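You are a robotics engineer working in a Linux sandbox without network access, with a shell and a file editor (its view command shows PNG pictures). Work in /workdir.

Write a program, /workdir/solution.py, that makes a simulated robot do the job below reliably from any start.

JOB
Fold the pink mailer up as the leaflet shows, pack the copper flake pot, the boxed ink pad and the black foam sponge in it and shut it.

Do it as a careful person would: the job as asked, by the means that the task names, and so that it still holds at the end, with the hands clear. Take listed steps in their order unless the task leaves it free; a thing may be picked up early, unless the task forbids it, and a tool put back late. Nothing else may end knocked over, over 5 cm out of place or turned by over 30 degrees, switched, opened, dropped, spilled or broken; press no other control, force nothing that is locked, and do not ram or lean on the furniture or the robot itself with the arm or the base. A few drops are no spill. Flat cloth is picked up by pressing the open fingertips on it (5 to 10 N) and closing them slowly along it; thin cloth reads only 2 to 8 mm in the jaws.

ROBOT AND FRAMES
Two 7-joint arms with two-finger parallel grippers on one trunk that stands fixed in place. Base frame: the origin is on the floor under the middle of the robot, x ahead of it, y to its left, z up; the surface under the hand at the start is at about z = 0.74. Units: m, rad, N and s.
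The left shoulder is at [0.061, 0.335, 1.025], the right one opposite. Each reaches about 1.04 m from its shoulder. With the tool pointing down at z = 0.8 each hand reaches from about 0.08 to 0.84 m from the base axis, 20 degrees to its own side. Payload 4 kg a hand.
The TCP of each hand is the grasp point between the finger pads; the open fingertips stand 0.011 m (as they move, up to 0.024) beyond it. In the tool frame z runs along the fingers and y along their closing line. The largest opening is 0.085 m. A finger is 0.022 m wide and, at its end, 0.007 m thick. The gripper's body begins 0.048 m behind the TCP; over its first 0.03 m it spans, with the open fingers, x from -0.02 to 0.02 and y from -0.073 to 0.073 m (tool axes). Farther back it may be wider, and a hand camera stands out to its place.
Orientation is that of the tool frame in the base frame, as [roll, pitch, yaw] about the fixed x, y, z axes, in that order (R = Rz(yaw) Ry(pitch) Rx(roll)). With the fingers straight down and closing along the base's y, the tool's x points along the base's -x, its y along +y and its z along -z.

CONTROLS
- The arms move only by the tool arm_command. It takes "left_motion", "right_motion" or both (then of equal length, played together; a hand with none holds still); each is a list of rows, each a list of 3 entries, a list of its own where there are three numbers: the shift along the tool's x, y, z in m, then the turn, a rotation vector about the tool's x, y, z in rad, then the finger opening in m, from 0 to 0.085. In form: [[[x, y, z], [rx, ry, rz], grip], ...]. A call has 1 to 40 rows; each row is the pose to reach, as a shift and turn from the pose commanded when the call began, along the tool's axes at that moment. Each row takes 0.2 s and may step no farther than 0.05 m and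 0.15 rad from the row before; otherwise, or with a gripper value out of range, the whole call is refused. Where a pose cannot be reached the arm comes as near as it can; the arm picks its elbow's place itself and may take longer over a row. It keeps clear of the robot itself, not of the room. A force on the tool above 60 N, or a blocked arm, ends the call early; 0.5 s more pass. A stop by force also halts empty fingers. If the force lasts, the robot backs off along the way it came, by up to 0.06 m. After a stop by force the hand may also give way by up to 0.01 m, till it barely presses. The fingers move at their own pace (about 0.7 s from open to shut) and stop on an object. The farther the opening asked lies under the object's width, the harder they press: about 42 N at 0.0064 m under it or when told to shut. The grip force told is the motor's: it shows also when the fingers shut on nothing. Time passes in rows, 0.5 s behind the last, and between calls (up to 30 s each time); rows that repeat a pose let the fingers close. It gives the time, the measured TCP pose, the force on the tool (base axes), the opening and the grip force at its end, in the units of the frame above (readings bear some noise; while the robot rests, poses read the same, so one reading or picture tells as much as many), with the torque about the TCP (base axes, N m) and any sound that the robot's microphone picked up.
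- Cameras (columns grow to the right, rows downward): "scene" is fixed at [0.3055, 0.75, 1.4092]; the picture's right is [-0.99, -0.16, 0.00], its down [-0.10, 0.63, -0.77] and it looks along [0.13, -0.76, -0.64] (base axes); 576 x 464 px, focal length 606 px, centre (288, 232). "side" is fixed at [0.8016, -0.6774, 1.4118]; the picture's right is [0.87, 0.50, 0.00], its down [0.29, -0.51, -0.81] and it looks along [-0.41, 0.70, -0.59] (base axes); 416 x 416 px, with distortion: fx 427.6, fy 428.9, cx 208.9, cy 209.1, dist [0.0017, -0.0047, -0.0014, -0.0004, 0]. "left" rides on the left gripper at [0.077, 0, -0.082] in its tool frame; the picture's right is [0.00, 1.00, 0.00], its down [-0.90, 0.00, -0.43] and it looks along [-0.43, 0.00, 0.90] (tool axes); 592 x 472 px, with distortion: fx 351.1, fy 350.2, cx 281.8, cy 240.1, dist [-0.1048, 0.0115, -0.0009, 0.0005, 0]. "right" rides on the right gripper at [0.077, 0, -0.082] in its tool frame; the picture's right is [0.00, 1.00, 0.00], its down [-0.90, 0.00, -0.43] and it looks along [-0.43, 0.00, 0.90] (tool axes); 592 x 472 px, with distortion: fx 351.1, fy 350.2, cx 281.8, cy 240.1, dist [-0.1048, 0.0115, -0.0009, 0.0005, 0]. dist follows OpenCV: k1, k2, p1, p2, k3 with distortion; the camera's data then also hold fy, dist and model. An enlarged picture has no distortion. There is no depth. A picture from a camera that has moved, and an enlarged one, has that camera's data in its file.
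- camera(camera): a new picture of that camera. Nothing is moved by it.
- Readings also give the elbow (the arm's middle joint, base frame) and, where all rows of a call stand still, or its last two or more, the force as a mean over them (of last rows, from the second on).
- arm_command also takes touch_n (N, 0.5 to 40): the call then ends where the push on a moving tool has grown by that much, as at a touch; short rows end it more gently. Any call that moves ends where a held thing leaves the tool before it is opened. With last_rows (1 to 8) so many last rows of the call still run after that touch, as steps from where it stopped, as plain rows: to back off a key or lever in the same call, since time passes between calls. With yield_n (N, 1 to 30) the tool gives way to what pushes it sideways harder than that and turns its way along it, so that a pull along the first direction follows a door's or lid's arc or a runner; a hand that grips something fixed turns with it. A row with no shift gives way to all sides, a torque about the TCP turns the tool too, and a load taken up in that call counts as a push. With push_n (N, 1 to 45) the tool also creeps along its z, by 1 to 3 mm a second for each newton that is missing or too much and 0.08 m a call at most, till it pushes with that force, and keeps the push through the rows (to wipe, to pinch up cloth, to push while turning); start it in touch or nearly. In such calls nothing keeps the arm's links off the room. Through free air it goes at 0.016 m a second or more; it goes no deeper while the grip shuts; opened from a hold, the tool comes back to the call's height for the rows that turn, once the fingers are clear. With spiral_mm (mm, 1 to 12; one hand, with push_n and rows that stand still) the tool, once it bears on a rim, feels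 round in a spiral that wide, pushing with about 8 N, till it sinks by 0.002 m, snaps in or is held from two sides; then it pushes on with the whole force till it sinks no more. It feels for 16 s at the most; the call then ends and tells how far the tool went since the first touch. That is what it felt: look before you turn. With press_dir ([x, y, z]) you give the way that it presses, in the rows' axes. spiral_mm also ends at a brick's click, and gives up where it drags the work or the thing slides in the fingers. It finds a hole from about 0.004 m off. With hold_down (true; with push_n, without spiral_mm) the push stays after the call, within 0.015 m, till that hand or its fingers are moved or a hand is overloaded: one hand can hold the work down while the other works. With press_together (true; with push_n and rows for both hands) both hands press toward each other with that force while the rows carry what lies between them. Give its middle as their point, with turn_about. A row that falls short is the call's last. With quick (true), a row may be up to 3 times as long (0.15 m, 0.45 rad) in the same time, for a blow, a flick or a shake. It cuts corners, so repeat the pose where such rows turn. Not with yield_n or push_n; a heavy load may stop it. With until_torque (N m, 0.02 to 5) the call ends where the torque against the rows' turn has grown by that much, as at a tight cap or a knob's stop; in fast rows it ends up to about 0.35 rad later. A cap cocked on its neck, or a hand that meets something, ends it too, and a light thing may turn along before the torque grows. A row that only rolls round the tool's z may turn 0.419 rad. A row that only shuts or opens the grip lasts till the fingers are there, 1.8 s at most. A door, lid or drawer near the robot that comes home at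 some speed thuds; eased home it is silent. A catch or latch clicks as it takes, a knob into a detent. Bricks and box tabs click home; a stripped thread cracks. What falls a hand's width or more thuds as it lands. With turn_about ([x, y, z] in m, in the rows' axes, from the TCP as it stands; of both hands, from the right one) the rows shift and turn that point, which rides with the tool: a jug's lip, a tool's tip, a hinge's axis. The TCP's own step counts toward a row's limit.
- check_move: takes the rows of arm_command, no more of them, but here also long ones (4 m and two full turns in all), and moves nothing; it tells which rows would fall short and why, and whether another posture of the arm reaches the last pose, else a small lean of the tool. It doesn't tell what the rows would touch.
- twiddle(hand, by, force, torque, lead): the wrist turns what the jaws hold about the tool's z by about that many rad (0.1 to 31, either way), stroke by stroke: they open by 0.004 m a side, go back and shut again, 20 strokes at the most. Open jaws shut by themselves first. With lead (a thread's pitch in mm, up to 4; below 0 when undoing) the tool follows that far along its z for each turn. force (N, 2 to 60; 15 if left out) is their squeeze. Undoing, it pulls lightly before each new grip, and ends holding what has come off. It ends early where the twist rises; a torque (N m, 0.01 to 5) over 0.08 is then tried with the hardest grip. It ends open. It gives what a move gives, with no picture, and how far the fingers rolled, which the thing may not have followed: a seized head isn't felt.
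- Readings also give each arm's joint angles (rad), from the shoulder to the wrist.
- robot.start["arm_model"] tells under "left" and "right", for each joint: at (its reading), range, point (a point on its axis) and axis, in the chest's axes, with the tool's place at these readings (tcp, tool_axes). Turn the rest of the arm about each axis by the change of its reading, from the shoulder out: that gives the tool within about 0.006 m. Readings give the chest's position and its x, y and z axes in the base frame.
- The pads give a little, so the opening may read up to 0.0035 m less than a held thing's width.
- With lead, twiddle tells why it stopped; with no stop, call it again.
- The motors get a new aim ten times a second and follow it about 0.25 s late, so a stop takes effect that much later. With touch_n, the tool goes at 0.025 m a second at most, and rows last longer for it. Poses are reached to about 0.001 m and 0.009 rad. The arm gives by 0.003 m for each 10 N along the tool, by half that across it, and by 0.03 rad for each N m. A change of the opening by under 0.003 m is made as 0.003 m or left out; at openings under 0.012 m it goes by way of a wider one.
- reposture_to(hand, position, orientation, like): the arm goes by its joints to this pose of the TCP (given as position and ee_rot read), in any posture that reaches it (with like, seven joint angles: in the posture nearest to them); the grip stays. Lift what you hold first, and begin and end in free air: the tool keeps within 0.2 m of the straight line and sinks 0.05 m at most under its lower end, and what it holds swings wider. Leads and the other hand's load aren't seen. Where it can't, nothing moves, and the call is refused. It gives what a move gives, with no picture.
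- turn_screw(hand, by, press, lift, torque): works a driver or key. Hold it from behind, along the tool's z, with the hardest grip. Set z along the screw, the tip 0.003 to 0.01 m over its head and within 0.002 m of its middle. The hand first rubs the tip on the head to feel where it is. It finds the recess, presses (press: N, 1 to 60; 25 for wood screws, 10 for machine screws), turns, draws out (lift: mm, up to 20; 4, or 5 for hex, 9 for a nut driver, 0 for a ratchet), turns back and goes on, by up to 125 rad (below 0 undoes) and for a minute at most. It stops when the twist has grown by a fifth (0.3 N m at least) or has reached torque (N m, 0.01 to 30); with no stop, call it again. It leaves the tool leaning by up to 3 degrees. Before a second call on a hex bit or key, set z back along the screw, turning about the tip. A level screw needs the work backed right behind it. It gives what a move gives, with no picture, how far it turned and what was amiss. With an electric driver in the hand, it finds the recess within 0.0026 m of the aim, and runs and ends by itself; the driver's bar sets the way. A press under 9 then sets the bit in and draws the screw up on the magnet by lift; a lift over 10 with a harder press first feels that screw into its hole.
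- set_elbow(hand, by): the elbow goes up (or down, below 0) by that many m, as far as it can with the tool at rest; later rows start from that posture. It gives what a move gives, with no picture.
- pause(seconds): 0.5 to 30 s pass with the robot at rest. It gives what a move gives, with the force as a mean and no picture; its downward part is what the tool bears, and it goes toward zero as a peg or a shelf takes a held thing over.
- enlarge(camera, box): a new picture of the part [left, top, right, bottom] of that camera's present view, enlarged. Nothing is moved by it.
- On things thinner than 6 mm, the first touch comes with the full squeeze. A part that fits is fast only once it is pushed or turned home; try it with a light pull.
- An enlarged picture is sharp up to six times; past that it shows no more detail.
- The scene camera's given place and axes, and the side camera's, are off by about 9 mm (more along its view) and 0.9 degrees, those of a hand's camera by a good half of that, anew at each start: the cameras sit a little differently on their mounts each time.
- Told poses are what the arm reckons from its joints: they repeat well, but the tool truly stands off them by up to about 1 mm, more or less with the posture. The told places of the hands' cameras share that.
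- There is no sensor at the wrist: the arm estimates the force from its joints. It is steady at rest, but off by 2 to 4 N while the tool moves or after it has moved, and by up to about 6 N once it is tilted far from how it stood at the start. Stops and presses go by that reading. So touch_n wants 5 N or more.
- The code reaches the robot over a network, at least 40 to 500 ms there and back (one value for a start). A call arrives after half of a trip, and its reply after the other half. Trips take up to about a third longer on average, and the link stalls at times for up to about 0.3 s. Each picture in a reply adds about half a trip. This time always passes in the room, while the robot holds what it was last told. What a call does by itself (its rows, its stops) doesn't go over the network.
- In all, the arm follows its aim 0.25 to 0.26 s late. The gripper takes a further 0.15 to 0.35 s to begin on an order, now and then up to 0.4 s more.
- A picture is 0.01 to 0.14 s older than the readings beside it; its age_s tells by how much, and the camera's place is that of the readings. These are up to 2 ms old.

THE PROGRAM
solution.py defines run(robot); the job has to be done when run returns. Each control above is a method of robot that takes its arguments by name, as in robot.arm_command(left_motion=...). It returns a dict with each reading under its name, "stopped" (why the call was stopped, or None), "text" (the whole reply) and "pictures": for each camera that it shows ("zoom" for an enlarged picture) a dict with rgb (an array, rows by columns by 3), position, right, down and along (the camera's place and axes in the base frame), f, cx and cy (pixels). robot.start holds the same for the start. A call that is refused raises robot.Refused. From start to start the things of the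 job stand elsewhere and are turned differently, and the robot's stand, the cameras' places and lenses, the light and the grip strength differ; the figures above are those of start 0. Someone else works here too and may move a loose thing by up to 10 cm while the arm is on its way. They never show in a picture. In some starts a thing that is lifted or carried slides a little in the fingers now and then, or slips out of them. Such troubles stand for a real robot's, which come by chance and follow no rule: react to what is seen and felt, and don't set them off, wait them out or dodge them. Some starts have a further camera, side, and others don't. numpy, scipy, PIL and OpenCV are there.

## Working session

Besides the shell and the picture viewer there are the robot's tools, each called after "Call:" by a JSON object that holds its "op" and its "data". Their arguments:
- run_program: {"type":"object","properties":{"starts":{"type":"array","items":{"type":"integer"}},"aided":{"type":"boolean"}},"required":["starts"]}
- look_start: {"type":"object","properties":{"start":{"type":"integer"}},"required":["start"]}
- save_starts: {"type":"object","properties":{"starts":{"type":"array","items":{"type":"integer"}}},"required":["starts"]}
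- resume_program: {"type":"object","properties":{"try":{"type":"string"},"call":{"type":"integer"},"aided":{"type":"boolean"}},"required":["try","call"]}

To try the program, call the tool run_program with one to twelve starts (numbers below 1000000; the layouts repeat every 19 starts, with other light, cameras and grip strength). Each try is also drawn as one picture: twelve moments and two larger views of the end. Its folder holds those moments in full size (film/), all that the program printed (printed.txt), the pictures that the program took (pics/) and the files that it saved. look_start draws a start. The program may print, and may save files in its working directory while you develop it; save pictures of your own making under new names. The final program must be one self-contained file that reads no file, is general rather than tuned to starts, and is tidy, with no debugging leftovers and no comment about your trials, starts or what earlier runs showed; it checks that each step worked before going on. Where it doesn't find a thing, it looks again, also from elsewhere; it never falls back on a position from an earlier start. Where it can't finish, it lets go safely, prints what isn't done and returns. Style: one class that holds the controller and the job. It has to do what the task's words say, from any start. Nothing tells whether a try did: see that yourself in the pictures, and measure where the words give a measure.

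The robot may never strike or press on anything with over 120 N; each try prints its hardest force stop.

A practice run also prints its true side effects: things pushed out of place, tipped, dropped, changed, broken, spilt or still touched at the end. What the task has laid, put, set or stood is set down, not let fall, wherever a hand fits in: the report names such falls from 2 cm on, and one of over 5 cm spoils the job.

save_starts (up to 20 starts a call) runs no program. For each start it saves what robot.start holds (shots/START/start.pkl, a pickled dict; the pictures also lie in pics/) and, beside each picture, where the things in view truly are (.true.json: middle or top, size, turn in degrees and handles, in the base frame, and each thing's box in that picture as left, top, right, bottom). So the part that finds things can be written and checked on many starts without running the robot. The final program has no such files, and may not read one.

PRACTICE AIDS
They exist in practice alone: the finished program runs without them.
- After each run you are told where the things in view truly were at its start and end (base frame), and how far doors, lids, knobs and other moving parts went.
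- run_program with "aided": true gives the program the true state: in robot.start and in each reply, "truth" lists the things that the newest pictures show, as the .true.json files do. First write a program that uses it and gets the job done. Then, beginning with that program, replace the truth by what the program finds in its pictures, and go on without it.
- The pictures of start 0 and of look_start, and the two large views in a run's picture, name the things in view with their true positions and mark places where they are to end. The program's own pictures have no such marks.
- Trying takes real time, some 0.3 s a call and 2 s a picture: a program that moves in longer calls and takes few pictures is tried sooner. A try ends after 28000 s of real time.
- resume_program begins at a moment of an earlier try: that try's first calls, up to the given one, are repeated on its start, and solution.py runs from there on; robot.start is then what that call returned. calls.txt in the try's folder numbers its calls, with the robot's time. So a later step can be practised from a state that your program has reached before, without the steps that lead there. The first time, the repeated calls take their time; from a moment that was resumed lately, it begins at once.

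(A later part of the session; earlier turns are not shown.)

```bash
cd /workdir && cat dev/body.py
```

```text
class Job:
    def __init__(self, robot):
        self.robot = robot
        self.reply = robot.start
        self.aim = {s: (*self.measured(s), float(np.clip(self.opening(s), 0, OPEN))) for s in HAND}
        self.mounts = {s: np.zeros(6) for s in HAND}
        self.origin, self.heading = BENCH, 0.0
        self.folds = {name: 0.0 for name in PANELS if name != "base"}
        self.goods = {}
        self.overview = []
        self.clicks = 0

    # ---- arms

    def measured(self, s):
        angles = self.reply[HAND[s] + "_ee_rot"]
        return A(self.reply[HAND[s] + "_position"]), Rotation.from_euler("xyz", angles).as_matrix()

    def opening(self, s):
        return self.reply[HAND[s] + "_opening"]

    def force(self, s):
        return A(self.reply[HAND[s] + "_wrist_force"])

    @staticmethod
    def swing_and_spin(s, turn):
        """Split an orientation into its lean and a spin within the wrist's range."""
        axis = np.cross([0, 0, -1.0], turn[:, 2])
        size = np.linalg.norm(axis)
        swing = axis * (np.arctan2(size, -turn[2, 2]) / size if size > 1e-9 else 0)
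        flat = cv2.Rodrigues(swing)[0].T @ turn @ DOWN
        spin = np.degrees(np.arctan2(flat[1, 0], flat[0, 0]))
        return swing, s * ((s * spin + 45) % 360 - 45)

    def rows(self, s, stops, step, pace):
        """Poses from the present aim through the stops, at most step and pace apart."""
        poses, last = [], self.aim[s]
        for stop in stops:
            (swing0, spin0), (swing1, spin1) = (self.swing_and_spin(s, p[1]) for p in (last, stop))
            angle = np.linalg.norm(swing1 - swing0) + np.radians(abs(spin1 - spin0))
            count = int(max(np.linalg.norm(stop[0] - last[0]) / step, angle / pace)) + 1
            for k in np.arange(1, count + 1) / count:
                turn = cv2.Rodrigues(swing0 + k * (swing1 - swing0))[0] @ rot("z", spin0 + k * (spin1 - spin0)) @ DOWN
                poses.append((last[0] + k * (stop[0] - last[0]), turn, stop[2]))
            last = stop
        return poses

    def motion(self, s, poses):
        """Poses as the rows of a command."""
        place, turn, _ = self.aim[s]
        return [[(turn.T @ (p - place)).tolist(), Rotation.from_matrix(turn.T @ r).as_rotvec().tolist(), float(g)] for p, r, g in poses]

    def move(self, stops, step=0.04, pace=0.12, carrying=False, **options):
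        """Lead each hand through its stops. Tells whether it got there without the touch asked for.

        Card that slides off the fingers reads as a lost load, which ends a move only when carrying.
        """
        hitches = 0
        while stops:
            paths = {s: self.rows(s, own, step, pace) for s, own in stops.items()}
            length, before, motions = min(40, max(map(len, paths.values()))), dict(self.aim), {}
            for s, path in paths.items():
                part = (path + path[-1:] * length)[:length]
                motions[HAND[s] + "_motion"] = self.motion(s, part)
                self.aim[s] = part[-1]
            self.reply = self.robot.arm_command(**motions, **options)
            text = self.reply["text"]
            self.clicks += sum(line.count("click") for line in text.splitlines() if line.startswith("heard"))
            hitch = re.search(r"(?:stopped in|out of reach.*?) row (\d+).*", text)
            if not hitch and not self.reply["stopped"]:
                stops = {s: path[length:] for s, path in paths.items() if path[length:]}
                continue
            row, reason = (int(hitch[1]), hitch[0]) if hitch else (length, str(self.reply["stopped"]))
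            for s in HAND if self.reply["stopped"] else paths:
                self.aim[s] = (*self.measured(s), paths[s][min(row, len(paths[s])) - 1][2] if s in paths else before[s][2])
            slid, short = "held thing" in reason, re.search(r"short by ([\d.]+) m", reason)
            hitches += 1
            if "touch_n" in options and not slid and not short:
                return False
            if hitches > 8 or not (slid and not carrying or short and float(short[1]) < 0.02):
                raise RuntimeError(reason)
            stops = {s: paths[s][min(row, len(paths[s])) - slid:] if s in paths else [before[s]] * slid for s in HAND}
            stops = {s: own for s, own in stops.items() if own}
        return True

    def go(self, s, *stops, **options):
        return self.move({s: stops}, **options)

    def grip(self, s, grip):
        self.go(s, *[(*self.aim[s][:2], grip)] * 4)

    def let_go(self, s, grip=0.04, distance=0.06):
        self.grip(s, grip)
        self.go(s, self.drawn_back(self.aim[s], distance))

    def way_out(self, s):
        """Stops that take a hand straight up, then out to its own side."""
        return [self.raised(self.aim[s], max(0.0, 1.0 - self.aim[s][0][2])), (A([0.42, s * 0.36, 1.02]), tool(s, 90), self.aim[s][2])]

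    def park(self, *sides):
        self.move({s: self.way_out(s) for s in sides})

    def settle_arms(self):
        """Give both arms the posture from which the wrists have most room."""
        for s in HAND:
            place, turn = A([0.42, s * 0.36, 1.02]), tool(s, 90)
            self.reply = self.robot.reposture_to(
                hand=HAND[s], position=place.tolist(), orientation=Rotation.from_matrix(turn).as_euler("xyz").tolist(),
                like=[0.0, 0.25, 0.0, 1.6, 0.0, 1.3, 1.5])
            self.aim[s] = (place, turn, self.aim[s][2])

    def bear_down(self, s, newtons):
        """Lower a hand that is in touch until it presses with about that force."""
        for _ in range(4):
            missing = newtons - self.force(s)[2]
            if missing < 3:
                break
            self.go(s, self.raised(self.aim[s], -min(missing / 2800, 0.012)), step=0.006)

    def ease_off(self, s):
        """Take the load off a pressing hand, then lift it and set it upright."""
        pose = (*self.measured(s), self.aim[s][2])
        self.go(s, self.raised(pose, 0.005), self.raised(pose, 0.02), step=0.01)
        self.go(s, self.raised(pose, 0.06), (pose[0] + [0, 0, 0.16], rot("z", self.swing_and_spin(s, pose[1])[1]) @ DOWN, pose[2]))

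    # ---- poses, given in the mailer's frame

    @property
    def axes(self):
        return rot("z", self.heading)

    def at(self, tip, turn, grip, offset=(0, 0, 0)):
        """The pose that puts the middle of the fingertips (plus offset, in tool axes) at tip."""
        turn = self.axes @ turn
        return self.origin + self.axes @ A(tip, float) - turn @ (A(offset) + [0, 0, finger_length(grip)]), turn, grip

    def against(self, point, way, turn, grip):
        """The pose in which the fingertips, pushing along way, just reach point."""
        way = A(way, float)
        return self.at(A(point) - way * finger_reach(turn, grip, way), turn, grip)

    def behind(self, panel, uv, folds, turn):
        """The shut fingertips on the outer face of a panel, at its flat coordinates uv."""
        frame, shift = panel_frame(panel, folds)
        return self.against(frame @ [*uv, 0] + shift, frame[:, 2], turn, 0.0)

    def astride(self, s, panel, uv, folds, slant, grip, gap=0.0):
        """The fingertips either side of a wall at uv, come from its free edge and slant degrees from side s."""
        axis = PANELS[panel][2]
        frame, shift = panel_frame(panel, folds)
        z = -np.cos(np.radians(slant)) * np.cross([0, 0, 1.0], axis) - np.sin(np.radians(slant)) * A([0, s, 0])
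        y = A([0, 0, -s * axis[1]])
        return *self.at(frame @ (A([*uv, CARD / 2]) - gap * z) + shift, frame @ np.c_[np.cross(y, z), y, z], 0.0)[:2], grip

    def rolled(self, pose, s, degrees):
        """A pose carried round the blank's edge on side s, which lifts the other side."""
        turn = self.axes @ rot("x", -s * degrees) @ self.axes.T
        pivot = self.origin + self.axes @ [0, s * 0.145, 0]
        return pivot + turn @ (pose[0] - pivot), turn @ pose[1], pose[2]

    @staticmethod
    def raised(pose, height):
        return pose[0] + [0, 0, height], pose[1], pose[2]

    @staticmethod
    def drawn_back(pose, distance):
        return pose[0] - distance * pose[1][:, 2], pose[1], pose[2]

    # ---- looking

    @staticmethod
    def viewpoint(target, turn, distance):
        """The pose from which the hand's camera sees target that far off, clear of the fingers."""
        return A(target) - turn @ (A([0.077, 0, -0.082]) + distance * A([-0.22, 0, 0.975])), turn, 0.0

    def photograph(self, poses, via=False):
        """Views from these poses of the hands, which may go by way of their parking places."""
        self.move({s: self.way_out(s) * via + [pose, pose] for s, pose in poses.items()})
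        views = [dict(read_picture(self.robot.camera(camera=HAND[s])["pictures"][HAND[s]]), side=s) for s in poses]
        return [remounted(view, self.mounts[view["side"]]) for view in views]

    def overlook(self, x, y=0.22, distance=0.5):
        lean = np.interp(x, [0.37, 0.65], [8, -16])
        return self.photograph({s: self.viewpoint([x, s * y, TABLE], tool(s, 0, back=lean), distance) for s in HAND})

    def survey(self):
        """Find the flat blank, and learn from its outline how the hands' cameras sit on their mounts."""
        self.settle_arms()
        self.mounts = {s: np.zeros(6) for s in HAND}
        views = self.overlook(0.37) + self.overlook(0.57)
        x, y, heading = search_mailer(views, BENCH[:2], {}, range(-180, 180, 5))
        middle = A([x, y, TABLE]) + rot("z", heading) @ [0.05, 0, 0]
        self.park(LEFT, RIGHT)
        for s in HAND:
            for yaw in (0, 90, 180):
                views += self.photograph({s: self.viewpoint(middle, tool(s, yaw, out=15, back=-8), 0.36)})
            self.park(s)

        def scene(values):
            corners = mailer_corners(*values[:3], {})
            return [(remounted(view, values[3:9] if view["side"] == LEFT else values[9:]), corners) for view in views]

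        spreads = A([0.02, 0.02, 5] + ([0.005] * 3 + [0.01] * 3) * 2)
        values, met = fit_outline(scene, [x, y, heading] + [0] * 12, spreads, (24, 14, 8, 5, 4))
        self.note("survey", met, values)  #D
        if met < 0.8:
            raise RuntimeError("the flat blank was not found")
        self.origin, self.heading = A([*values[:2], TABLE]), values[2]
        self.mounts = {LEFT: values[3:9], RIGHT: values[9:]}
        self.overview = [view for view, _ in scene(values)[:4]]

    def fit_mailer(self, views, place, folds):
        """The share of the outline met, and the place and folds that meet it best, starting from those given."""
        def scene(values):
            corners = mailer_corners(*values[:3], dict(zip(folds, values[3:])))
            return [(view, corners) for view in views]

        spreads = A([0.015, 0.015, 5] + [2 if abs(angle) < 4 else 6 for angle in folds.values()])
        values, met = fit_outline(scene, [*place, *folds.values()], spreads, (24, 14, 8, 5, 4))
        return met, values

    def locate(self, expected=(), sides=tuple(HAND)):
        """Measure the mailer's place and folds; expected names those that should have changed."""
        guesses = [{**self.folds, **dict(expected)}, self.folds][:1 + bool(expected)]
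        for lean, distance in ((38, 0.42), (24, 0.5), (50, 0.45)):
            corners = mailer_corners(*self.origin[:2], self.heading, guesses[0])
            middle = (corners.min(0) + corners.max(0)) / 2
            middle[2], back = TABLE + 0.03, np.interp(middle[0], [0.53, 0.7], [0, -20])
            views = self.photograph({s: self.viewpoint(middle, tool(s, 90, lean, back), distance) for s in sides}, via=True)
            fits = [self.fit_mailer(views, (*self.origin[:2], self.heading), folds) for folds in guesses]
            if max(fit[0] for fit in fits) < 0.75:
                headings = self.heading + np.arange(-60, 61, 6)
                fits += [self.fit_mailer(views, search_mailer(views, self.origin[:2], folds, headings), folds) for folds in guesses]
            met, values = max(fits, key=lambda fit: fit[0])
            self.note("locate", met, values, views)  #D
            if met > 0.65:
                self.origin, self.heading = A([*values[:2], TABLE]), (values[2] + 180) % 360 - 180
                self.folds = dict(zip(self.folds, values[3:]))
                self.park(*sides)
                return
        raise RuntimeError("the mailer was not recognised")

    def look_closer(self, place, kind=None):
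        """The thing nearest to a place, seen from just above it, or None."""
        for distance in (0.24, 0.4, 0.24, 0.24):
            s = LEFT if place[1] > 0 else RIGHT
            if self.aim[-s][0][2] < 1.0 or s * self.aim[-s][0][1] > -0.3:
                self.park(-s)
            view, = self.photograph({s: self.viewpoint([*place, TABLE + 0.015], tool(s, 90, out=5), distance)})
            things = [thing for thing in find_things(view) if kind in (None, thing["kind"])]
            thing = min(things, key=lambda thing: np.linalg.norm(thing["middle"] - place), default=None)
            self.note("thing", thing, view)  #D
            if thing is None or np.linalg.norm(thing["middle"] - place) > 0.14:
                if distance > 0.3:
                    break
            elif distance < 0.3 and np.linalg.norm(thing["middle"] - place) < 0.025:
                self.goods[thing["kind"]] = thing
                return thing
            else:
                place = thing["middle"]
        return None

    def find_goods(self, kinds, views=()):
        """Search the table, in the views given and then in new ones, until these goods are found."""
        for row in (None, (0.37,), (0.57,), (0.3, 0.3, 0.38), (0.5, 0.3, 0.38), (0.65, 0.3, 0.38), (0.4, 0.5, 0.38), (0.6, 0.5, 0.38)):
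            if row:
                self.park(LEFT, RIGHT)
                views = self.overlook(*row)
            tried = []
            for thing in sorted((thing for view in views for thing in find_things(view)), key=lambda thing: thing["middle"][0]):
                place = thing["middle"]
                known = tried + [good["middle"] for good in self.goods.values()]
                if np.hypot(place[0], abs(place[1]) - 0.2) < 0.75 and all(np.linalg.norm(place - other) > 0.035 for other in known):
                    tried.append(place)
                    self.look_closer(place)
                if set(kinds) <= set(self.goods):
                    return
        raise RuntimeError("not found: " + ", ".join(set(kinds) - set(self.goods)))
```

```bash
cd /workdir && cat dev/st.py
```

```text
    # ---- goods

    @staticmethod
    def over_thing(place, height, closing, lean, width, grip):
        """The pose that grips a thing of that width along the direction closing, the hand leaning toward its camera."""
        turn = rot("z", closing - 90) @ rot("y", -lean) @ DOWN
        return A([*place, TABLE + height + 0.007]) - turn @ [0, 0, finger_length(width)], turn, grip

    def pick_up(self, kind, lean):
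        """Find one of the goods afresh and grip it. Gives the hand and its closing direction."""
        thing = self.look_closer(self.goods.pop(kind)["middle"], kind) if kind in self.goods else None
        if thing is None:
            self.find_goods([kind])
            thing = self.goods[kind]
        place, width = thing["middle"], GOODS[kind][1]
        s = LEFT if place[1] > 0 else RIGHT
        corners = mailer_corners(*self.origin[:2], self.heading, self.folds)
        others = [good["middle"] for good in self.goods.values() if good is not thing] + list(corners[corners[:, 2] > TABLE + 0.02, :2])

        def merit(closing):
            reach = 0.04 * rot("z", closing)[:2, 0]
            room = min([0.05] + [np.linalg.norm(place + way * reach - other) for way in (1, -1) for other in others])
            return room - 1e-5 * abs(s * (closing - 90) - 60)

        spins = (s * (thing["angle"] + A([0, 180] if kind == SPONGE else [0, 90, 180, 270])) + 20) % 360 - 20
        closing = max((90 + s * spin for spin in spins if spin < 200), key=merit)
        pose = self.over_thing(place, 0, closing, lean, width, width + 0.028)
        self.go(s, self.raised(pose, 0.09), self.raised(pose, 0.035))
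        if not self.go(s, pose, step=0.01, touch_n=14):
            raise RuntimeError("a finger landed on something beside the " + kind)
        self.grip(s, width - (0.012 if kind == SPONGE else 0.007))
        self.note("picked", s)  #D
        if kind != SPONGE and self.opening(s) < width - 0.006:
            raise RuntimeError("the fingers missed the " + kind)
        return s, closing

    def set_down(self, s, pose):
        """Lower what the hand holds until it stands, and leave it there."""
        self.go(s, self.raised(pose, 0.02), step=0.02, carrying=True)
        self.go(s, self.raised(pose, -0.0005), step=0.01, carrying=True, touch_n=10)
        self.note("set", s)  #D
        if self.aim[s][0][2] > pose[0][2] + 0.012:
            raise RuntimeError("something is in the way below")

    def in_the_way(self, place):
        """Whether the blank, as it is turned round, or a folding hand would sweep a place."""
        centres = (self.origin[:2], BENCH[:2], (min(self.origin[0], 0.45), 0))
        return any(np.linalg.norm(place - centre) < room for centre, room in zip(centres, (0.34, 0.42, 0.38)))

    def put_aside(self, kind):
        start = self.goods[kind]["middle"]
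        spots = [A([x, np.sign(start[1]) * y]) for x in np.arange(0.3, 0.66, 0.02) for y in np.arange(0.4, 0.54, 0.02)]
        spots = [spot for spot in spots if not self.in_the_way(0.97 * spot) and free_table(self.overview, spot)
                 and all(np.linalg.norm(spot - good["middle"]) > 0.11 for name, good in self.goods.items() if name != kind)]
        if not spots:
            raise RuntimeError("no room to put the " + kind + " aside")
        spot = min(spots, key=lambda spot: np.linalg.norm(spot - start))
        s, closing = self.pick_up(kind, 0)
        width = GOODS[kind][1]
        pose = self.over_thing(spot, 0, closing, 0, width, self.aim[s][2])
        self.go(s, self.raised(self.aim[s], 0.04), self.raised(pose, 0.04), step=0.02, carrying=True)
        self.set_down(s, pose)
        self.let_go(s, width + 0.02, 0.09)
        self.goods[kind]["middle"] = spot

    def clear_table(self):
        self.find_goods(GOODS, self.overview)
        for kind in sorted(GOODS, key=lambda kind: -abs(self.goods[kind]["middle"][1])):
            if self.in_the_way(self.goods[kind]["middle"]):
                self.put_aside(kind)
        self.locate()

    def contents(self, s):
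        """A map of the mailer's floor in millimetres, from u = -55 and v = -85: where something lies on it."""
        view, = self.photograph({s: self.viewpoint(self.origin + self.axes @ [-0.01, 0, 0], tool(s, 90, out=13), 0.37)}, via=True)
        grid = np.dstack([*(np.indices((110, 170)) - A([55, 85])[:, None, None]) / 1000, np.full((110, 170), 0.02)])
        pixels = project(view, self.origin + grid @ self.axes.T)
        taken = (sample(view, "pink", pixels) < 0.14) | (sample(view, "light", pixels) < -1.6)
        self.note("contents", view, taken)  #D
        return cv2.morphologyEx(taken.astype(np.uint8), cv2.MORPH_OPEN, np.ones((7, 7)))

    def pack(self, kind):
        spot, width, lean = GOODS[kind]
        s, _ = self.pick_up(kind, lean)
        pose = self.over_thing((self.origin + self.axes @ [*spot, 0])[:2], CARD, self.heading + 90, lean, width, self.aim[s][2])
        above = self.raised(pose, 0.085)
        beside = above[0] + self.axes @ [-0.02, s * 0.16, 0], *above[1:]
        self.go(s, self.raised(self.aim[s], 0.06), beside, above, step=0.03, carrying=True)
        self.set_down(s, pose)
        self.grip(s, (width if kind == SPONGE else self.opening(s)) + 0.007)
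        self.go(s, (*above[:2], self.aim[s][2]), (*beside[:2], self.aim[s][2]), step=0.02)
        self.contents(s)
        self.park(s)

    # ---- folds

    def hold_base(self, s, lean):
        """Press the base on the table with both fingertips, the hand leaning away from the front wall."""
        spin = (180 + s * self.heading + 42) % 360 - 42
        turn = rot("z", s * (np.clip(spin, -20, 295) - spin)) @ tool(s, 180, back=lean)
        pose = self.against([0.03, -s * 0.015, CARD], [0, 0, -1], turn, OPEN)
        self.go(s, self.raised(pose, 0.16), self.raised(pose, 0.005))
        self.go(s, self.raised(pose, -0.008), step=0.006)
        self.bear_down(s, 42)

    def front_finger(self, s, lean):
        """The shut fingers' back toward the front wall, in the spin that suits this wrist."""
        return tool(s, 90 if 0 <= (90 + s * self.heading) % 360 < 200 else 270, back=lean)

    def lift_front_edge(self, s):
        """Push on the front wall's cut edge and lift it by friction, so that a finger can get under."""
        def tip(angle, radius, height=-0.0015):
            a = np.radians(angle)
            return self.at([-0.0632 - radius * np.cos(a), s * 0.035, height + radius * np.sin(a)], self.front_finger(s, 3), 0.0)

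        self.go(s, tip(0, 0.07, 0.12), tip(0, 0.07, 0.006))
        self.go(s, tip(0, 0.07), tip(0, 0.048), step=0.004)
        self.note("preload", s)  #D
        self.go(s, *[tip(a, 0.048) for a in range(5, 56, 10)], step=0.004)
        self.go(s, tip(55, 0.07), tip(40, 0.1), step=0.02)

    def push_front(self, s, to):
        turn, start = self.front_finger(s, -25), self.folds["front"]
        arc = [self.behind("front", (-0.107, s * 0.035), {"front": a}, turn) for a in np.linspace(max(20, start - 25), to, 10)]
        if start < 45:
            way_in = [self.against([u, s * 0.035, z], [0, 0, -1], turn, 0.0) for u, z in ((-0.14, 0.04), (-0.135, 0.0005), (-0.112, 0.0005))]
        else:
            way_in = [(arc[0][0] + self.axes @ [-0.02, 0, z], *arc[0][1:]) for z in (0.05, 0.01)]
        self.go(s, self.raised(way_in[0], 0.08), way_in[0])
        self.go(s, *way_in[1:], *arc, step=0.015)
        self.note("pushed", s)  #D
        self.go(s, *arc[-2:0:-1], self.raised(arc[1], 0.06), step=0.02)

    def start_front(self):
        holder = LEFT if (self.origin + self.axes @ [0.3, 0, 0])[1] > 0 else RIGHT
        self.hold_base(holder, 16)
        if self.folds["front"] < 6:
            self.lift_front_edge(-holder)
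            self.locate({"front": 12}, [-holder])
        if self.folds["front"] < 4.5:
            raise RuntimeError("the front wall's edge did not lift")
        self.push_front(-holder, 125)
        self.ease_off(holder)
        self.locate({"front": 68})

    def pinch_front(self, s, v, slant, fold):
        """Take the front wall by its faces, as a handle; that stands it up and draws the base along."""
        def pose(grip=0.0, gap=0.0):
            return self.astride(s, "front", (-0.085, s * v), {"front": fold}, slant, grip, gap)

        self.origin = self.origin - 0.045 * (np.cos(np.radians(self.folds["front"])) - np.cos(np.radians(fold))) * self.axes[:, 0]
        self.go(s, self.raised(pose(0.05, 0.05), 0.06), pose(0.05, 0.05), pose(0.05))
        self.pinch(s)
        return pose

    def pinch(self, s):
        self.grip(s, 0.0)
        if not 0.001 < self.opening(s) < 0.007:
            raise RuntimeError("the fingers did not close on the card")

    def slide_to(self, s, pose, origin):
        """Slide the mailer, held in pose(), to origin and turn it square to the robot."""
        start, heading, stops = self.origin, self.heading, []
        for k in np.linspace(0, 1, 2 + int(abs(heading) / 5))[1:]:
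            self.origin, self.heading = start + min(2 * k, 1) * (origin - start), heading * (1 - k)
            stops.append(pose())
        self.go(s, *stops, step=0.015, pace=0.08)

    def square_up(self):
        s = LEFT if self.heading > 0 else RIGHT
        pose = self.pinch_front(s, 0.03, 0, np.clip(self.folds["front"] + 4, 72, 88))
        self.slide_to(s, pose, A([min(self.origin[0], 0.45), 0, TABLE]))
        self.let_go(s)
        self.locate()

    def crease_front(self):
        self.hold_base(LEFT, 30)
        self.push_front(RIGHT, 170)
        self.ease_off(LEFT)
        self.locate({"front": 85, ("front ear", LEFT): -36, ("front ear", RIGHT): -36})

    def crease_back(self, s=RIGHT):
        """One hand tips the blank by its front wall, so that the other can take the back wall and fold it."""
        def pose(fold, grip=0.0, gap=0.0, roll=0.0):
            return self.rolled(self.astride(s, "back", (0.1, s * 0.082), {"back": fold}, 62, grip, gap), -s, roll)

        level = self.pinch_front(-s, 0.04, 0, 88)()
        ready = pose(0, 0.05, 0.08, 17)
        self.move({-s: [self.rolled(level, -s, 17)], s: [self.raised(ready, 0.1)]})
        self.go(s, ready, pose(0, 0.05, 0, 17))
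        self.pinch(s)
        for fold, roll in ((15, 17), (30, 11), (45, 5), (60, 0)):
            self.move({s: [pose(fold, roll=roll)], -s: [self.rolled(level, -s, roll)]}, pace=0.07)
        self.let_go(-s)
        self.park(-s)
        self.go(s, pose(75), pose(90))
        self.slide_to(s, lambda: pose(90), BENCH)
        self.go(s, *map(pose, np.linspace(90, 138, 6)), step=0.02)
        self.note("back", s)  #D
        self.go(s, *map(pose, np.linspace(130, 75, 6)))
        self.let_go(s, distance=0.08)
        self.locate({"back": 65})

    def push_ear(self, s, wall, upright):
        """Push an ear right round against its wall, so that it stays square when it springs back."""
        ear = (wall + " ear", s)

        def pose(fold):
            if wall == "front":
                u, out, back = -0.09, np.interp(fold, [-60, 20], [0, 48]), np.interp(fold, [-60, 20, 175], [0, 15, 20])
            else:
                u, out, back = 0.086, np.interp(fold, [0, 175], [60, 56]), np.interp(fold, [0, 175], [0, -12])
            return self.behind(ear, (u, s * 0.127), {wall: upright, ear: fold}, tool(s, 20, out, back))

        first = min(self.folds[ear] - 30, 30)
        self.go(s, self.raised(self.drawn_back(pose(first), 0.06), 0.03), self.drawn_back(pose(first), 0.06), pose(first))
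        self.go(s, *map(pose, np.linspace(first, 178, 15)), step=0.02)
        self.note("ear", s)  #D
        self.go(s, pose(150), pose(120), pose(90), self.drawn_back(pose(80), 0.07), step=0.02)

    def fold_front_ear(self, s):
        self.slide_to(-s, self.pinch_front(-s, 0.06, 10, 85), BENCH)
        self.push_ear(s, "front", 85)
        self.let_go(-s)
        self.locate({("front ear", s): 90})

    def lid_pose(self, s, fold, grip=0.0, gap=0.0):
        """The hand astride the lid's side; the lid's own crease gives a little as the back wall is raised by it."""
        folds = {"back": fold, "lid": np.interp(fold, [55, 87], [0, 3.5])}
        return self.astride(s, "lid", (0.2, s * 0.072), folds, 70, grip, gap)

    def hold_lid(self, s, to):
        start = self.folds["back"] + 0.5 * self.folds["lid"]
        ready = self.lid_pose(s, start, 0.06, 0.09)
        self.go(s, self.raised(ready, 0.05), ready, self.lid_pose(s, start, 0.06))
        self.pinch(s)
        self.go(s, *[self.lid_pose(s, fold) for fold in np.linspace(start, to, 4)], step=0.02)
        self.slide_to(s, lambda: self.lid_pose(s, to), BENCH)

    def fold_back_ear(self, s):
        self.hold_lid(-s, 75)
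        self.push_ear(s, "back", 75)
        self.let_go(-s, distance=0.09)
        self.locate({("back ear", s): 90})

    def side_finger(self, s, point, lean, grip=0.0):
        """The pose with the inner fingertip at point and the hand leaning outward."""
        return self.at(point, tool(s, 0 if grip else 10, out=lean), grip, (0, -s * (grip / 2 + 0.003), 0))

    @staticmethod
    def side_spot(s, outer, curl):
        """Where a fingertip bears on the inner wall as the side is rolled."""
        frame, shift = panel_frame(("inner", s), {("outer", s): outer, ("top", s): curl / 2, ("inner", s): curl / 2})
        return frame @ [-0.012, s * 0.2, -0.003] + shift

    def side_astride(self, s, curl):
        point, lean = self.side_spot(s, 90, curl), np.interp(curl, [50, 90, 135, 180], [58, 36, 14, 0])
        return self.side_finger(s, point, lean, (0.098 - s * point[1]) / np.cos(np.radians(lean)) - 0.006)

    def roll_side(self, s):
        """Sweep side s up and over until the jaws are astride it; the other hand tips the blank to let a finger under."""
        level = self.aim[-s]
        ready, under = (self.side_finger(s, [-0.012, s * v, 0.012], 52) for v in (0.245, 0.2))
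        arc = [self.side_finger(s, self.side_spot(s, a, a / 2), 52) for a in (22, 36, 50)]
        arc += [self.side_finger(s, self.side_spot(s, 50 + 38 * k, 25 + 25 * k), 52 + 6 * k, 0.012 + 0.045 * k) for k in np.linspace(0, 1, 10)]
        self.move({-s: [self.rolled(level, -s, 7)], s: [self.raised(ready, 0.08), ready]})
        self.go(s, under, step=0.02)
        self.move({-s: [level], s: arc[:1]}, step=0.015)
        self.go(s, *arc[1:], step=0.02)
        self.note("side88")  #D
        self.go(-s, self.lid_pose(-s, 87), step=0.01)
        self.go(s, *[self.side_astride(s, curl) for curl in range(55, 181, 5)])
        self.note("side180")  #D
        self.grip(s, 0.0)

    def seat_tabs(self, s):
        """Rock the pinching hand: outward lifts the tabs over the base, back again draws them down into the slots."""
        def pose(lean, grip=0.0):
            return *self.at([-0.012, s * 0.0902, 0.03], tool(s, 0, out=lean), 0.0)[:2], grip

        for _ in range(6):
            self.note("seat", s)  #D
            if self.clicks:
                return
            if self.opening(s) > 0.0112:
                self.go(s, pose(6), pace=0.04)
            self.go(s, pose(10, 0.022))
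            self.grip(s, 0.0)
            self.go(s, pose(0), pace=0.04)
        raise RuntimeError("the side wall's tabs did not click")

    def fold_side(self, s):
        self.hold_lid(-s, 72)
        self.clicks = 0
        self.roll_side(s)
        self.seat_tabs(s)
        self.let_go(s)
        self.let_go(-s, distance=0.09)
        self.locate({"back": 84, ("outer", s): 90, ("top", s): 80, ("inner", s): 100})

    def push_tuck(self, s):
        def pose(fold):
            return self.behind("tuck", (0.272, s * 0.03), {"back": 87, "lid": 3.5, "tuck": fold}, tool(s, 90, out=15))

        self.go(s, self.raised(pose(-25), 0.06), pose(-25))
        self.go(s, *map(pose, np.linspace(-25, 118, 10)), step=0.02)
        self.go(s, pose(90), pose(60), self.raised(pose(45), 0.04), step=0.02)

    def pinch_wing(self, s, folds):
        """One finger leads the wing round while the other backs the lid, until the two are pinched flat."""
        lid, corner = panel_frame("lid", folds)
        turn = lid @ rot("y", 90) @ tool(s, 90, out=75)

        def pose(fold):
            a = np.radians(fold)
            inward, aside = 0.04 * np.sin(a) - 0.004 * np.cos(a), 0.04 * np.cos(a) + 0.003 * np.sin(a)
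            grip = max(inward, 0.0) + 0.001
            return self.at(lid @ [0.183, s * (0.082 + aside), min(inward, 0) + grip / 2 - 0.001] + corner, turn, grip if grip > 0.012 else 0.0)

        ready = self.drawn_back(pose(-30), 0.05)
        self.go(s, self.raised(ready, 0.12), ready, pose(-30))
        self.go(s, *map(pose, np.linspace(-30, 100, 14)), *map(pose, np.linspace(105, 175, 15)), step=0.02)
        self.grip(s, 0.0)
        self.note("wing", s)  #D
        self.go(s, *map(pose, np.linspace(165, 80, 8)), self.drawn_back(pose(80), 0.04), step=0.02)

    def fold_tuck_and_wing(self):
        self.hold_lid(LEFT, 87)
        self.push_tuck(RIGHT)
        self.park(RIGHT)
        self.pinch_wing(RIGHT, {"back": 87, "lid": 3.5})
        self.let_go(LEFT, distance=0.09)
        self.locate({"tuck": 65, ("wing", RIGHT): 99})

    def steady_box(self, s):
        """Two fingertips press on the outer edge of a side wall's top, clear of the lid's way."""
        pose = self.at([-0.02, s * 0.099, 0.0655], tool(s, 270, out=15), 0.05)
        self.go(s, self.raised(pose, 0.1), self.raised(pose, 0.008))
        self.go(s, self.raised(pose, -0.003), step=0.005)
        self.bear_down(s, 18)

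    def fold_last_wing(self):
        self.steady_box(RIGHT)
        self.pinch_wing(LEFT, {"back": self.folds["back"], "lid": self.folds["lid"]})
        self.ease_off(RIGHT)
        self.locate({("wing", LEFT): 99})

    def over_corner(self, s, lid, tuck, on_tuck, on_lid):
        """One fingertip on the tuck flap and the other on the lid, at these distances from their crease."""
        folds = {"back": 89, "lid": lid, "tuck": tuck}
        front, back = (frame @ [0.2295 + distance, s * 0.03, 0] + shift
                       for (frame, shift), distance in ((panel_frame("tuck", folds), on_tuck), (panel_frame("lid", folds), -on_lid)))
        span = back - front
        lean, grip = min(np.degrees(np.arctan2(-span[2], span[0])), np.interp(lid, [5, 35], [0, 20])), np.linalg.norm(span)
        return self.at(front + rot("y", lean) @ [grip / 2, 0, 0], tool(s, 270, back=lean), grip)

    def shut_lid(self, s=LEFT):
        """The open jaws ride on the corner of lid and tuck flap, and steer the flap in behind the front wall."""
        def press(lid):
            frame, shift = panel_frame("lid", {"back": 89, "lid": lid})
            return self.at(frame @ [0.195, s * 0.03, 0] + shift - [0.032, 0, 0], tool(s, 270), 0.06)

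        self.steady_box(-s)
        stages = [(-12, 50, 0.018, 0.02), (0, 59, 0.018, 0.02), (15, 62, 0.02, 0.02), (30, 70, 0.025, 0.025), (42, 90, 0.03, 0.032),
                  (52, 107, 0.032, 0.038), (60, 110, 0.032, 0.04), (68, 107, 0.027, 0.04), (75, 102, 0.018, 0.04)]
        poses = [self.over_corner(s, *stage) for stage in stages]
        self.go(s, self.raised(poses[0], 0.04), poses[0])
        self.go(s, *poses[1:], step=0.008, pace=0.06)
        self.note("lid75")  #D
        self.go(s, press(76), press(85), press(93), step=0.006)
        self.note("home")  #D
        self.go(s, self.raised(press(90), 0.05), step=0.01)
        self.ease_off(-s)
        self.locate({"back": 89, "lid": 90, "tuck": 88, ("wing", LEFT): 90, ("wing", RIGHT): 90})

    # ---- the job

    def steps(self):
        return [(self.survey,), (self.clear_table,), (self.start_front,), (self.square_up,), (self.crease_front,), (self.crease_back,),
                (self.settle_arms,), (self.fold_front_ear, LEFT), (self.fold_front_ear, RIGHT), (self.fold_back_ear, LEFT), (self.fold_back_ear, RIGHT),
                (self.fold_side, RIGHT), (self.fold_side, LEFT), *[(self.pack, kind) for kind in GOODS],
                (self.fold_tuck_and_wing,), (self.fold_last_wing,), (self.shut_lid,)]
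```

```bash
cd /workdir && cat dev/vis.py dev/dbg.py dev/mk.py
```

```text
SLABS = {name: A([[u, v, z] for z in (0, CARD) for u, v in panel[3]]) for name, panel in PANELS.items()}
SLAB_STARTS = np.cumsum([0] + [len(slab) for slab in SLABS.values()])


def mailer_corners(x, y, heading, folds):
    """The corners of all panels in the base frame, panel after panel."""
    frames = {name: panel_frame(name, folds) for name in SLABS}
    corners = np.vstack([slab @ frames[name][0].T + frames[name][1] for name, slab in SLABS.items()])
    return corners @ rot("z", heading).T + [x, y, TABLE]


def read_picture(picture):
    """A hand camera's picture, undistorted, as brightness and pinkness measured against the table's."""
    lens = A([[picture["f"], 0, picture["cx"]], [0, picture.get("fy", picture["f"]), picture["cy"]], [0, 0, 1]])
    rgb = cv2.undistort(picture["rgb"].astype(np.float32), lens, A(picture.get("dist", np.zeros(5)), float))
    red, green, blue = np.log(cv2.GaussianBlur(rgb, (0, 0), 0.8) + 8).transpose(2, 0, 1)
    row, column = np.indices(red.shape)
    clear = (row - lens[1, 2]) / lens[1, 1] - 0.1 < 0.7 * np.maximum(np.abs(column - lens[0, 2]) / lens[0, 0] - 0.16, 0)
    light = (red + green + blue) / 3
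    table = clear & (np.abs(red - green) < 0.2) & (light >= np.percentile(light[clear], 90) - 0.6)
    if not table.any():
        table = clear
    redness, yellowness, light = (layer - np.median(layer[table]) for layer in (red - green, green - blue, light))
    return {"pink": np.minimum(redness, redness - yellowness), "tint": np.hypot(redness, yellowness), "light": light,
            "clear": clear.astype(np.float32), "lens": lens, "place": A(picture["position"], float),
            "axes": np.c_[picture["right"], picture["down"], picture["along"]]}


def remounted(view, mount):
    """The view with its camera shifted and turned on its mount."""
    return dict(view, place=view["place"] + view["axes"] @ mount[:3], axes=view["axes"] @ cv2.Rodrigues(mount[3:])[0])


def project(view, points):
    rays = (points - view["place"]) @ view["axes"]
    return rays[..., :2] / np.maximum(rays[..., 2:], 1e-3) * np.diag(view["lens"])[:2] + view["lens"][:2, 2]


def sample(view, layer, pixels):
    return cv2.remap(view[layer], pixels.astype(np.float32), None, cv2.INTER_LINEAR)


def plan(view, layer, corner, shape, cell, height=0.0):
    """A layer of the view laid out on a level plane; rows run along x from corner, columns along y."""
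    grid = np.moveaxis(np.indices(shape), 0, -1) * cell + corner
    return sample(view, layer, project(view, np.dstack([grid, np.full(shape, TABLE + height)])))


def outline_points(pixels):
    """Points on the outline of the projected mailer: the two corners each lies between, how far along, its normal."""
    hulls = [first + cv2.convexHull(pixels[first:end].astype(np.float32), returnPoints=False).ravel()
             for first, end in zip(SLAB_STARTS, SLAB_STARTS[1:])]
    start, end = np.concatenate(hulls), np.concatenate([np.roll(hull, -1) for hull in hulls])
    span = pixels[end] - pixels[start]
    length = np.linalg.norm(span, axis=1) + 1e-9
    normal = span[:, ::-1] * [1, -1] / length[:, None]
    counts = np.minimum(length / 6, 60).astype(int)
    edge = np.repeat(np.arange(len(start)), counts)
    share = np.concatenate([(np.arange(count) + 0.5) / max(count, 1) for count in counts])
    points = pixels[start[edge]] + share[:, None] * span[edge]
    free = np.ones(len(edge), bool)
    for gap in (0.3, 5):
        outside = (points + gap * normal[edge]) @ normal.T - (pixels[start] * normal).sum(1)
        free &= np.maximum.reduceat(outside, np.cumsum([0] + [len(hull) for hull in hulls[:-1]]), axis=1).min(1) > 0
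    return start[edge[free]], end[edge[free]], share[free, None], normal[edge[free]]


def match_outline(view, corners, reach):
    """Pair the mailer's expected outline with the nearest pink edges, up to reach pixels away.

    Gives a function that tells how far a changed view and corners miss those edges, and how many points should have been seen.
    """
    start, end, share, normal = outline_points(project(view, corners))
    points = project(view, corners[start] + share * (corners[end] - corners[start]))
    offsets = np.arange(-reach - 3, reach + 4)
    rays = points[:, None] + offsets[:, None] * normal[:, None]
    pink, light, clear = (sample(view, layer, rays) for layer in ("pink", "light", "clear"))
    pink, usable = np.clip(pink, 0, 0.45), (clear > 0.99) & (light > -1.0)
    inner, outer = (pink[:, :-6] + pink[:, 1:-5] + pink[:, 2:-4]) / 3, (pink[:, 4:-2] + pink[:, 5:-1] + pink[:, 6:]) / 3
    step, usable = inner - outer, usable[:, 6:] & (clear[:, :-6] > 0.99)
    merit = np.where(usable & (step > 0.14) & (outer < 0.16), step - 0.1 * np.abs(offsets[3:-3]) / reach, -1)
    row, best = np.arange(len(points)), merit[:, 1:-1].argmax(1) + 1
    before, peak, after = (step[row, best + k] for k in (-1, 0, 1))
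    shift = best - reach + np.clip((after - before) / (2 * np.maximum(2 * peak - before - after, 1e-3)), -1, 1)
    found = merit[row, best] > 0

    def misses(view, moved):
        pixels = project(view, moved[start] + share * (moved[end] - moved[start]))
        return (((pixels - points) * normal).sum(1) - shift)[found]

    return misses, np.count_nonzero(usable[:, reach] | found)


def fit_outline(scene, values, spreads, reaches):
    """Adjust values until the outlines that scene(values) gives, as views and corners, lie on the pink edges.

    Gives the values and the share of the outline that was met.
    """
    guess = A(values, float)
    offsets = np.zeros(len(guess))
    for reach in reaches:
        matches = [match_outline(view, corners, reach) for view, corners in scene(guess + offsets * spreads)]
        scale = max(0.7, reach / 5)

        def errors(offsets):
            seen = scene(guess + offsets * spreads)
            miss = np.concatenate([match[0](view, corners) for match, (view, corners) in zip(matches, seen)])
            return np.r_[0.4 * np.sign(miss) * np.sqrt(np.log1p((miss / scale) ** 2)), offsets]

        offsets = least_squares(errors, offsets, max_nfev=4).x
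    values = guess + offsets * spreads
    met = sum(np.count_nonzero(np.abs(match[0](*seen)) < 2.5) for match, seen in zip(matches, scene(values)))
    return values, met / max(sum(match[1] for match in matches), 60)


def search_mailer(views, near, folds, headings):
    """The place and heading in which the mailer, so folded, covers most pink and least else."""
    cell, half, corner, shape = 0.006, 70, A([0.1, -0.5]), (130, 167)
    maps = [(np.where(plan(view, "pink", *frame) > 0.17, 1, -1) * plan(view, "clear", *frame)).astype(np.float32)
            for view in views for frame in [(corner - half * cell, np.add(shape, 2 * half), cell)]]
    best = (-np.inf,)
    for heading in headings:
        corners, scores = mailer_corners(*near, heading, folds), 0
        for view, seen in zip(views, maps):
            rays = corners - view["place"]
            shadow = view["place"][:2] + rays[:, :2] * (TABLE - view["place"][2]) / np.minimum(rays[:, 2:], -0.05)
            cells = np.round((shadow - near) / cell + half).astype(np.int32)[:, ::-1]
            template = np.zeros((2 * half + 1,) * 2, np.float32)
            for first, end in zip(SLAB_STARTS, SLAB_STARTS[1:]):
                cv2.fillConvexPoly(template, cv2.convexHull(cells[first:end].copy()), 1.0)
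            scores = scores + cv2.matchTemplate(seen, template, cv2.TM_CCORR)
        best = max(best, (scores.max(), *(corner + cell * A(np.unravel_index(scores.argmax(), shape))), heading))
    return best[1:]


def find_things(view):
    """The small things that stand free in a view: kind, middle, direction of the longer side, size."""
    cell = 0.002 * (view["place"][2] - TABLE)
    corner, shape = view["place"][:2] - 450 * cell, (900, 900)
    light, pink, tint, clear = (plan(view, layer, corner, shape, cell, 0.015) for layer in ("light", "pink", "tint", "clear"))
    card = cv2.dilate(cv2.morphologyEx((pink > 0.14).astype(np.uint8), cv2.MORPH_OPEN, np.ones((15, 15))), np.ones((9, 9))) > 0
    ground = card | ((tint < 0.2) & (light > -0.8))
    shade = np.clip(np.exp(cv2.GaussianBlur(light, (0, 0), 0.8)) * 150, 0, 255).astype(np.uint8)
    marks = ((cv2.Canny(shade, 22, 45, L2gradient=True) > 0) | (light < -1.1)) & ~card & (cv2.erode(clear, np.ones((9, 9))) > 0.99)
    marks = cv2.morphologyEx(marks.astype(np.uint8), cv2.MORPH_CLOSE, np.ones((7, 7)))
    things = []
    for contour in cv2.findContours(marks, cv2.RETR_LIST, cv2.CHAIN_APPROX_SIMPLE)[0]:
        hull = cv2.convexHull(contour)
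        middle, size, angle = cv2.minAreaRect((hull[:, 0, ::-1] * cell).astype(np.float32))
        width, length = sorted(size)
        if cv2.contourArea(contour, True) > 0 or width < 0.015 or not 0.028 < length < 0.072:
            continue
        body = cv2.fillConvexPoly(np.zeros_like(marks), hull, 1)
        around = cv2.dilate(body, np.ones((21, 21))) > body
        inside = body > 0
        if clear[around].min() < 0.99 or ground[around].mean() < 0.7 or card[inside].mean() > 0.4:
            continue
        dark = np.mean(light[inside] < -0.9)
        if dark < 0.15 and width < 0.021:
            continue
        kind = INK_PAD if dark < 0.15 else SPONGE if length > 1.45 * width else POT
        things.append({"kind": kind, "middle": corner + middle, "angle": angle + 90 * (size[1] > size[0]),
                       "width": width, "length": length})
    return things


def free_table(views, place):
    """Whether some view shows bare table all round a place."""
    for view in views:
        light, tint, clear = (plan(view, layer, place - 0.06, (30, 30), 0.004) for layer in ("light", "tint", "clear"))
        if clear.min() > 0.99 and tint.max() < 0.18 and light.min() > -0.7 and np.ptp(light) < 0.35:
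            return True
    return False


import pickle,time
from PIL import Image
SHORT={'front wall':'F','back wall':'B','lid':'lid','tuck flap':'tuck','left lid wing':'Lw','right lid wing':'Rw','left front ear':'Lfe','right front ear':'Rfe','left back ear':'Lbe','right back ear':'Rbe','left outer wall':'Lo','left wall top':'Lt','left inner wall':'Li','right outer wall':'Ro','right wall top':'Rt','right inner wall':'Ri'}
KEY={'F':'front','B':'back','lid':'lid','tuck':'tuck'}
for _S,_s in(('L',1),('R',-1)):
    for _a,_b in(('w','wing'),('fe','front ear'),('be','back ear'),('o','outer'),('t','top'),('i','inner')): KEY[_S+_a]=(_b,_s)
YEK={v:k for k,v in KEY.items()}
def f3(v,k=1000,d=0): return '['+' '.join('%.*f'%(d,x*k) for x in v)+']'
class _R:
    def __init__(s,r): s._r=r; s.start=r.start; s.Refused=r.Refused; s.n=0; s.T={}; s.fresh={}; s.pics=[]
    def __getattr__(s,k):
        f=getattr(s._r,k)
        def g(**kw):
            r=f(**kw); s.n+=1
            t={t['name']:t for t in r.get('truth') or []}
            if k=='camera':
                s.T.update(t); s.fresh.update(t)
                if kw['camera'] in('left','right'): p=dict(r['pictures'][kw['camera']]); p['rgb']=cv2.imencode('.png',np.ascontiguousarray(p['rgb']))[1]; s.pics.append((s.n,kw['camera'],p,t))
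            elif k!='enlarge': s.fresh={}
            for l in r['text'].split('\n'):
                if any(w in l for w in('sound','heard','click','thud','micro','out of reach','short','keeps clear','stopped')): print('   >>',s.n,l[:130].replace('; the commanded pose is now the measured one',''))
            return r
        return g
class Dev(Job):
    def __init__(s,robot,n0=0):
        r=_R(robot); r.n=n0
        if 'left_position' not in r.start: r.start=r.pause(seconds=0.5)
        Job.__init__(s,r); s.shots=[]; s.cams={}; s.states={}; s.watch=(); s.peek=(); s.fits=[]
    def angles(s): return {SHORT[k[12:]]:t['now'] for k,t in s.robot.fresh.items() if 'now' in t and k[12:] in SHORT}
    def truth(s,tag='',cams=('scene','side'),size=0.2,q=(0.02,0,0.05),show=None):
        for cam in cams:
            try: c=s.robot.camera(camera=cam)['pictures'][cam]
            except s.robot.Refused: continue
            if cam==show:
                d=s.origin+s.axes@A(q)-c['position']; z=d@c['along']; x=c['cx']+c['f']*(d@c['right'])/z; y=c['cy']+c['f']*(d@c['down'])/z; w=c['f']*size/z
                H,Wd=c['rgb'].shape[:2]
                im=s.robot.enlarge(camera=cam,box=[int(max(0,x-w)),int(max(0,y-w*.8)),int(min(Wd,x+w)),int(min(H,y+w*.8))])['pictures']['zoom']['rgb']
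                s.shot(im,tag)
        m=s.robot.fresh.get('pink mailer')
        print('  #%d'%s.robot.n,tag,' '.join('%s=%.0f'%kv for kv in sorted(s.angles().items()) if abs(kv[1])>1.5),(f3(s.axes.T@(A(m['centre'])-s.origin)),round((m['yaw']+270-s.heading)%360-180),m['tilt']) if m else '')
    def shot(s,im,tag):
        im=cv2.resize(np.ascontiguousarray(im),(480,384),interpolation=cv2.INTER_AREA); cv2.putText(im,tag,(5,20),0,0.7,(255,255,0),2); s.shots.append(im)
    def where(s,h):
        p,R=s.measured(h); return s.axes.T@(p+R@A([0,0,finger_length(s.aim[h][2])])-s.origin)
    def rep(s,tag,*hs):
        print('  ',tag,'#%d'%s.robot.n,*['%s%s e%s F%s g%.1f'%(HAND[k][0],f3(s.where(k)),f3(s.axes.T@(s.measured(k)[0]-s.aim[k][0])),f3(s.axes.T@s.force(k),1),s.opening(k)*1000) for k in hs or HAND])
    def note(s,tag,*a):
        if tag in('survey','locate'):
            met,v=a[:2]; m=s.robot.fresh.get('pink mailer') or s.robot.T.get('pink mailer'); an=s.angles(); o=''
            if m: o='err%s %.1f'%(f3(v[:2]-m['centre'][:2],d=1),(v[2]-m['yaw']+90)%360-180)
            if tag=='locate':
                o+=' '+' '.join('%s=%.0f%s'%(YEK[k],x,'/%.0f'%an[YEK[k]] if abs(an.get(YEK[k],x)-x)>1.5 else '' if YEK[k] in an or not m else '?') for k,x in zip(s.folds,v[3:]) if abs(x-s.folds[k])>3 or abs(an.get(YEK[k],x)-x)>4)
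                s.fits.append((s.robot.n,v,s.folds,met))
            print('  ',tag,'#%d met %.2f at%s %.0f'%(s.robot.n,met,f3(v[:2]),v[2]),o)
        elif tag=='thing':
            t=a[0]
            if not t: print('   thing none')
            else:
                T=s.robot.fresh.get(t['kind']); e=T and t['middle']-T['centre'][:2]
                if T is None or np.abs(e).max()>0.0035: print('   thing',t['kind'][:5],f3(t['middle']),f3([t['width'],t['length']]),T and f3(e))
        elif tag=='contents':
            print('   contents',a[1].sum(),*[(k[:5],f3(s.axes.T@(A(t['centre'])-s.origin))) for k,t in s.robot.fresh.items() if k in GOODS])
        else:
            s.rep(tag,*a)
            if tag in s.watch: s.truth(tag,show='side')
            elif tag in s.peek: s.truth(tag)
    def state(s): return dict(n=s.robot.n,origin=list(s.origin),heading=float(s.heading),folds={k:float(v) for k,v in s.folds.items()},mounts={k:list(map(float,v)) for k,v in s.mounts.items()},
        goods={k:dict(t,middle=list(map(float,t['middle']))) for k,t in s.goods.items()},aim={h:(p.tolist(),R.tolist(),float(g)) for h,(p,R,g) in s.aim.items()})
    def load(s,d):
        s.origin=A(d['origin']); s.heading=d['heading']; s.folds=d['folds']; s.mounts={k:A(v) for k,v in d['mounts'].items()}
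        s.goods={k:dict(t,middle=A(t['middle'])) for k,t in d['goods'].items()}; s.aim={h:(A(p),A(R),g) for h,(p,R,g) in d['aim'].items()}
    def save(s):
        pickle.dump(s.states,open('states.pkl','wb')); pickle.dump((s.robot.pics,s.fits,s.mounts),open('pics.pkl','wb'))
        for k in range(0,len(s.shots),12):
            S=s.shots[k:k+12]; c=min(len(S),4 if len(S)>6 else 3); Wd=np.zeros((384*((len(S)+c-1)//c),480*c,3),np.uint8)
            for j,im in enumerate(S): Wd[j//c*384:j//c*384+384,j%c*480:j%c*480+480]=im
            Image.fromarray(Wd).save('sheet%d.jpg'%(k//12),quality=88)
def run(robot):
    b=Dev(robot,STATE['n'] if STATE else 0); b.watch=WATCH; b.peek=PEEK
    if STATE: b.load(STATE)
    try:
        for k,(f,*a) in list(enumerate(b.steps()))[FIRST:LAST+1]:
            b.states[k]=b.state(); print('%d %s%s #%d t=%.0f'%(k,f.__name__,a or '',b.robot.n,b.reply['clock'])); f(*a)
        b.states[LAST+1]=b.state()
    except RuntimeError as e: print('ABORT',e); b.truth('abort',show='side'); b.truth('abort',cams=('scene',),show='scene')
    finally: b.save()
"""mk.py [last=N] [from=RUN:STEP] [watch=a,b] [peek=a,b] [x=file]"""
import sys,pickle,py_compile,numpy as np
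np.set_printoptions(legacy='1.25')
o=dict(a.split('=') for a in sys.argv[1:]); R=lambda n:open('/workdir/dev/%s.py'%n).read()
st=None; first=0
if 'from' in o:
    r,first=o['from'].split(':'); first=int(first); st=pickle.load(open('/workdir/runs/%s/states.pkl'%r,'rb'))[first]; print('resume',r,'call',st['n'])
cfg='STATE=%r\nFIRST=%d;LAST=%s;WATCH=%r;PEEK=%r\n'%(st,first,o.get('last',99),o.get('watch','').split(','),o.get('peek','').split(','))
open('/workdir/solution.py','w').write(R('head')+R('vis')+R('body')+R('st')+R('dbg')+cfg+(R(o['x']) if 'x' in o else '')); py_compile.compile('/workdir/solution.py',doraise=True)
```

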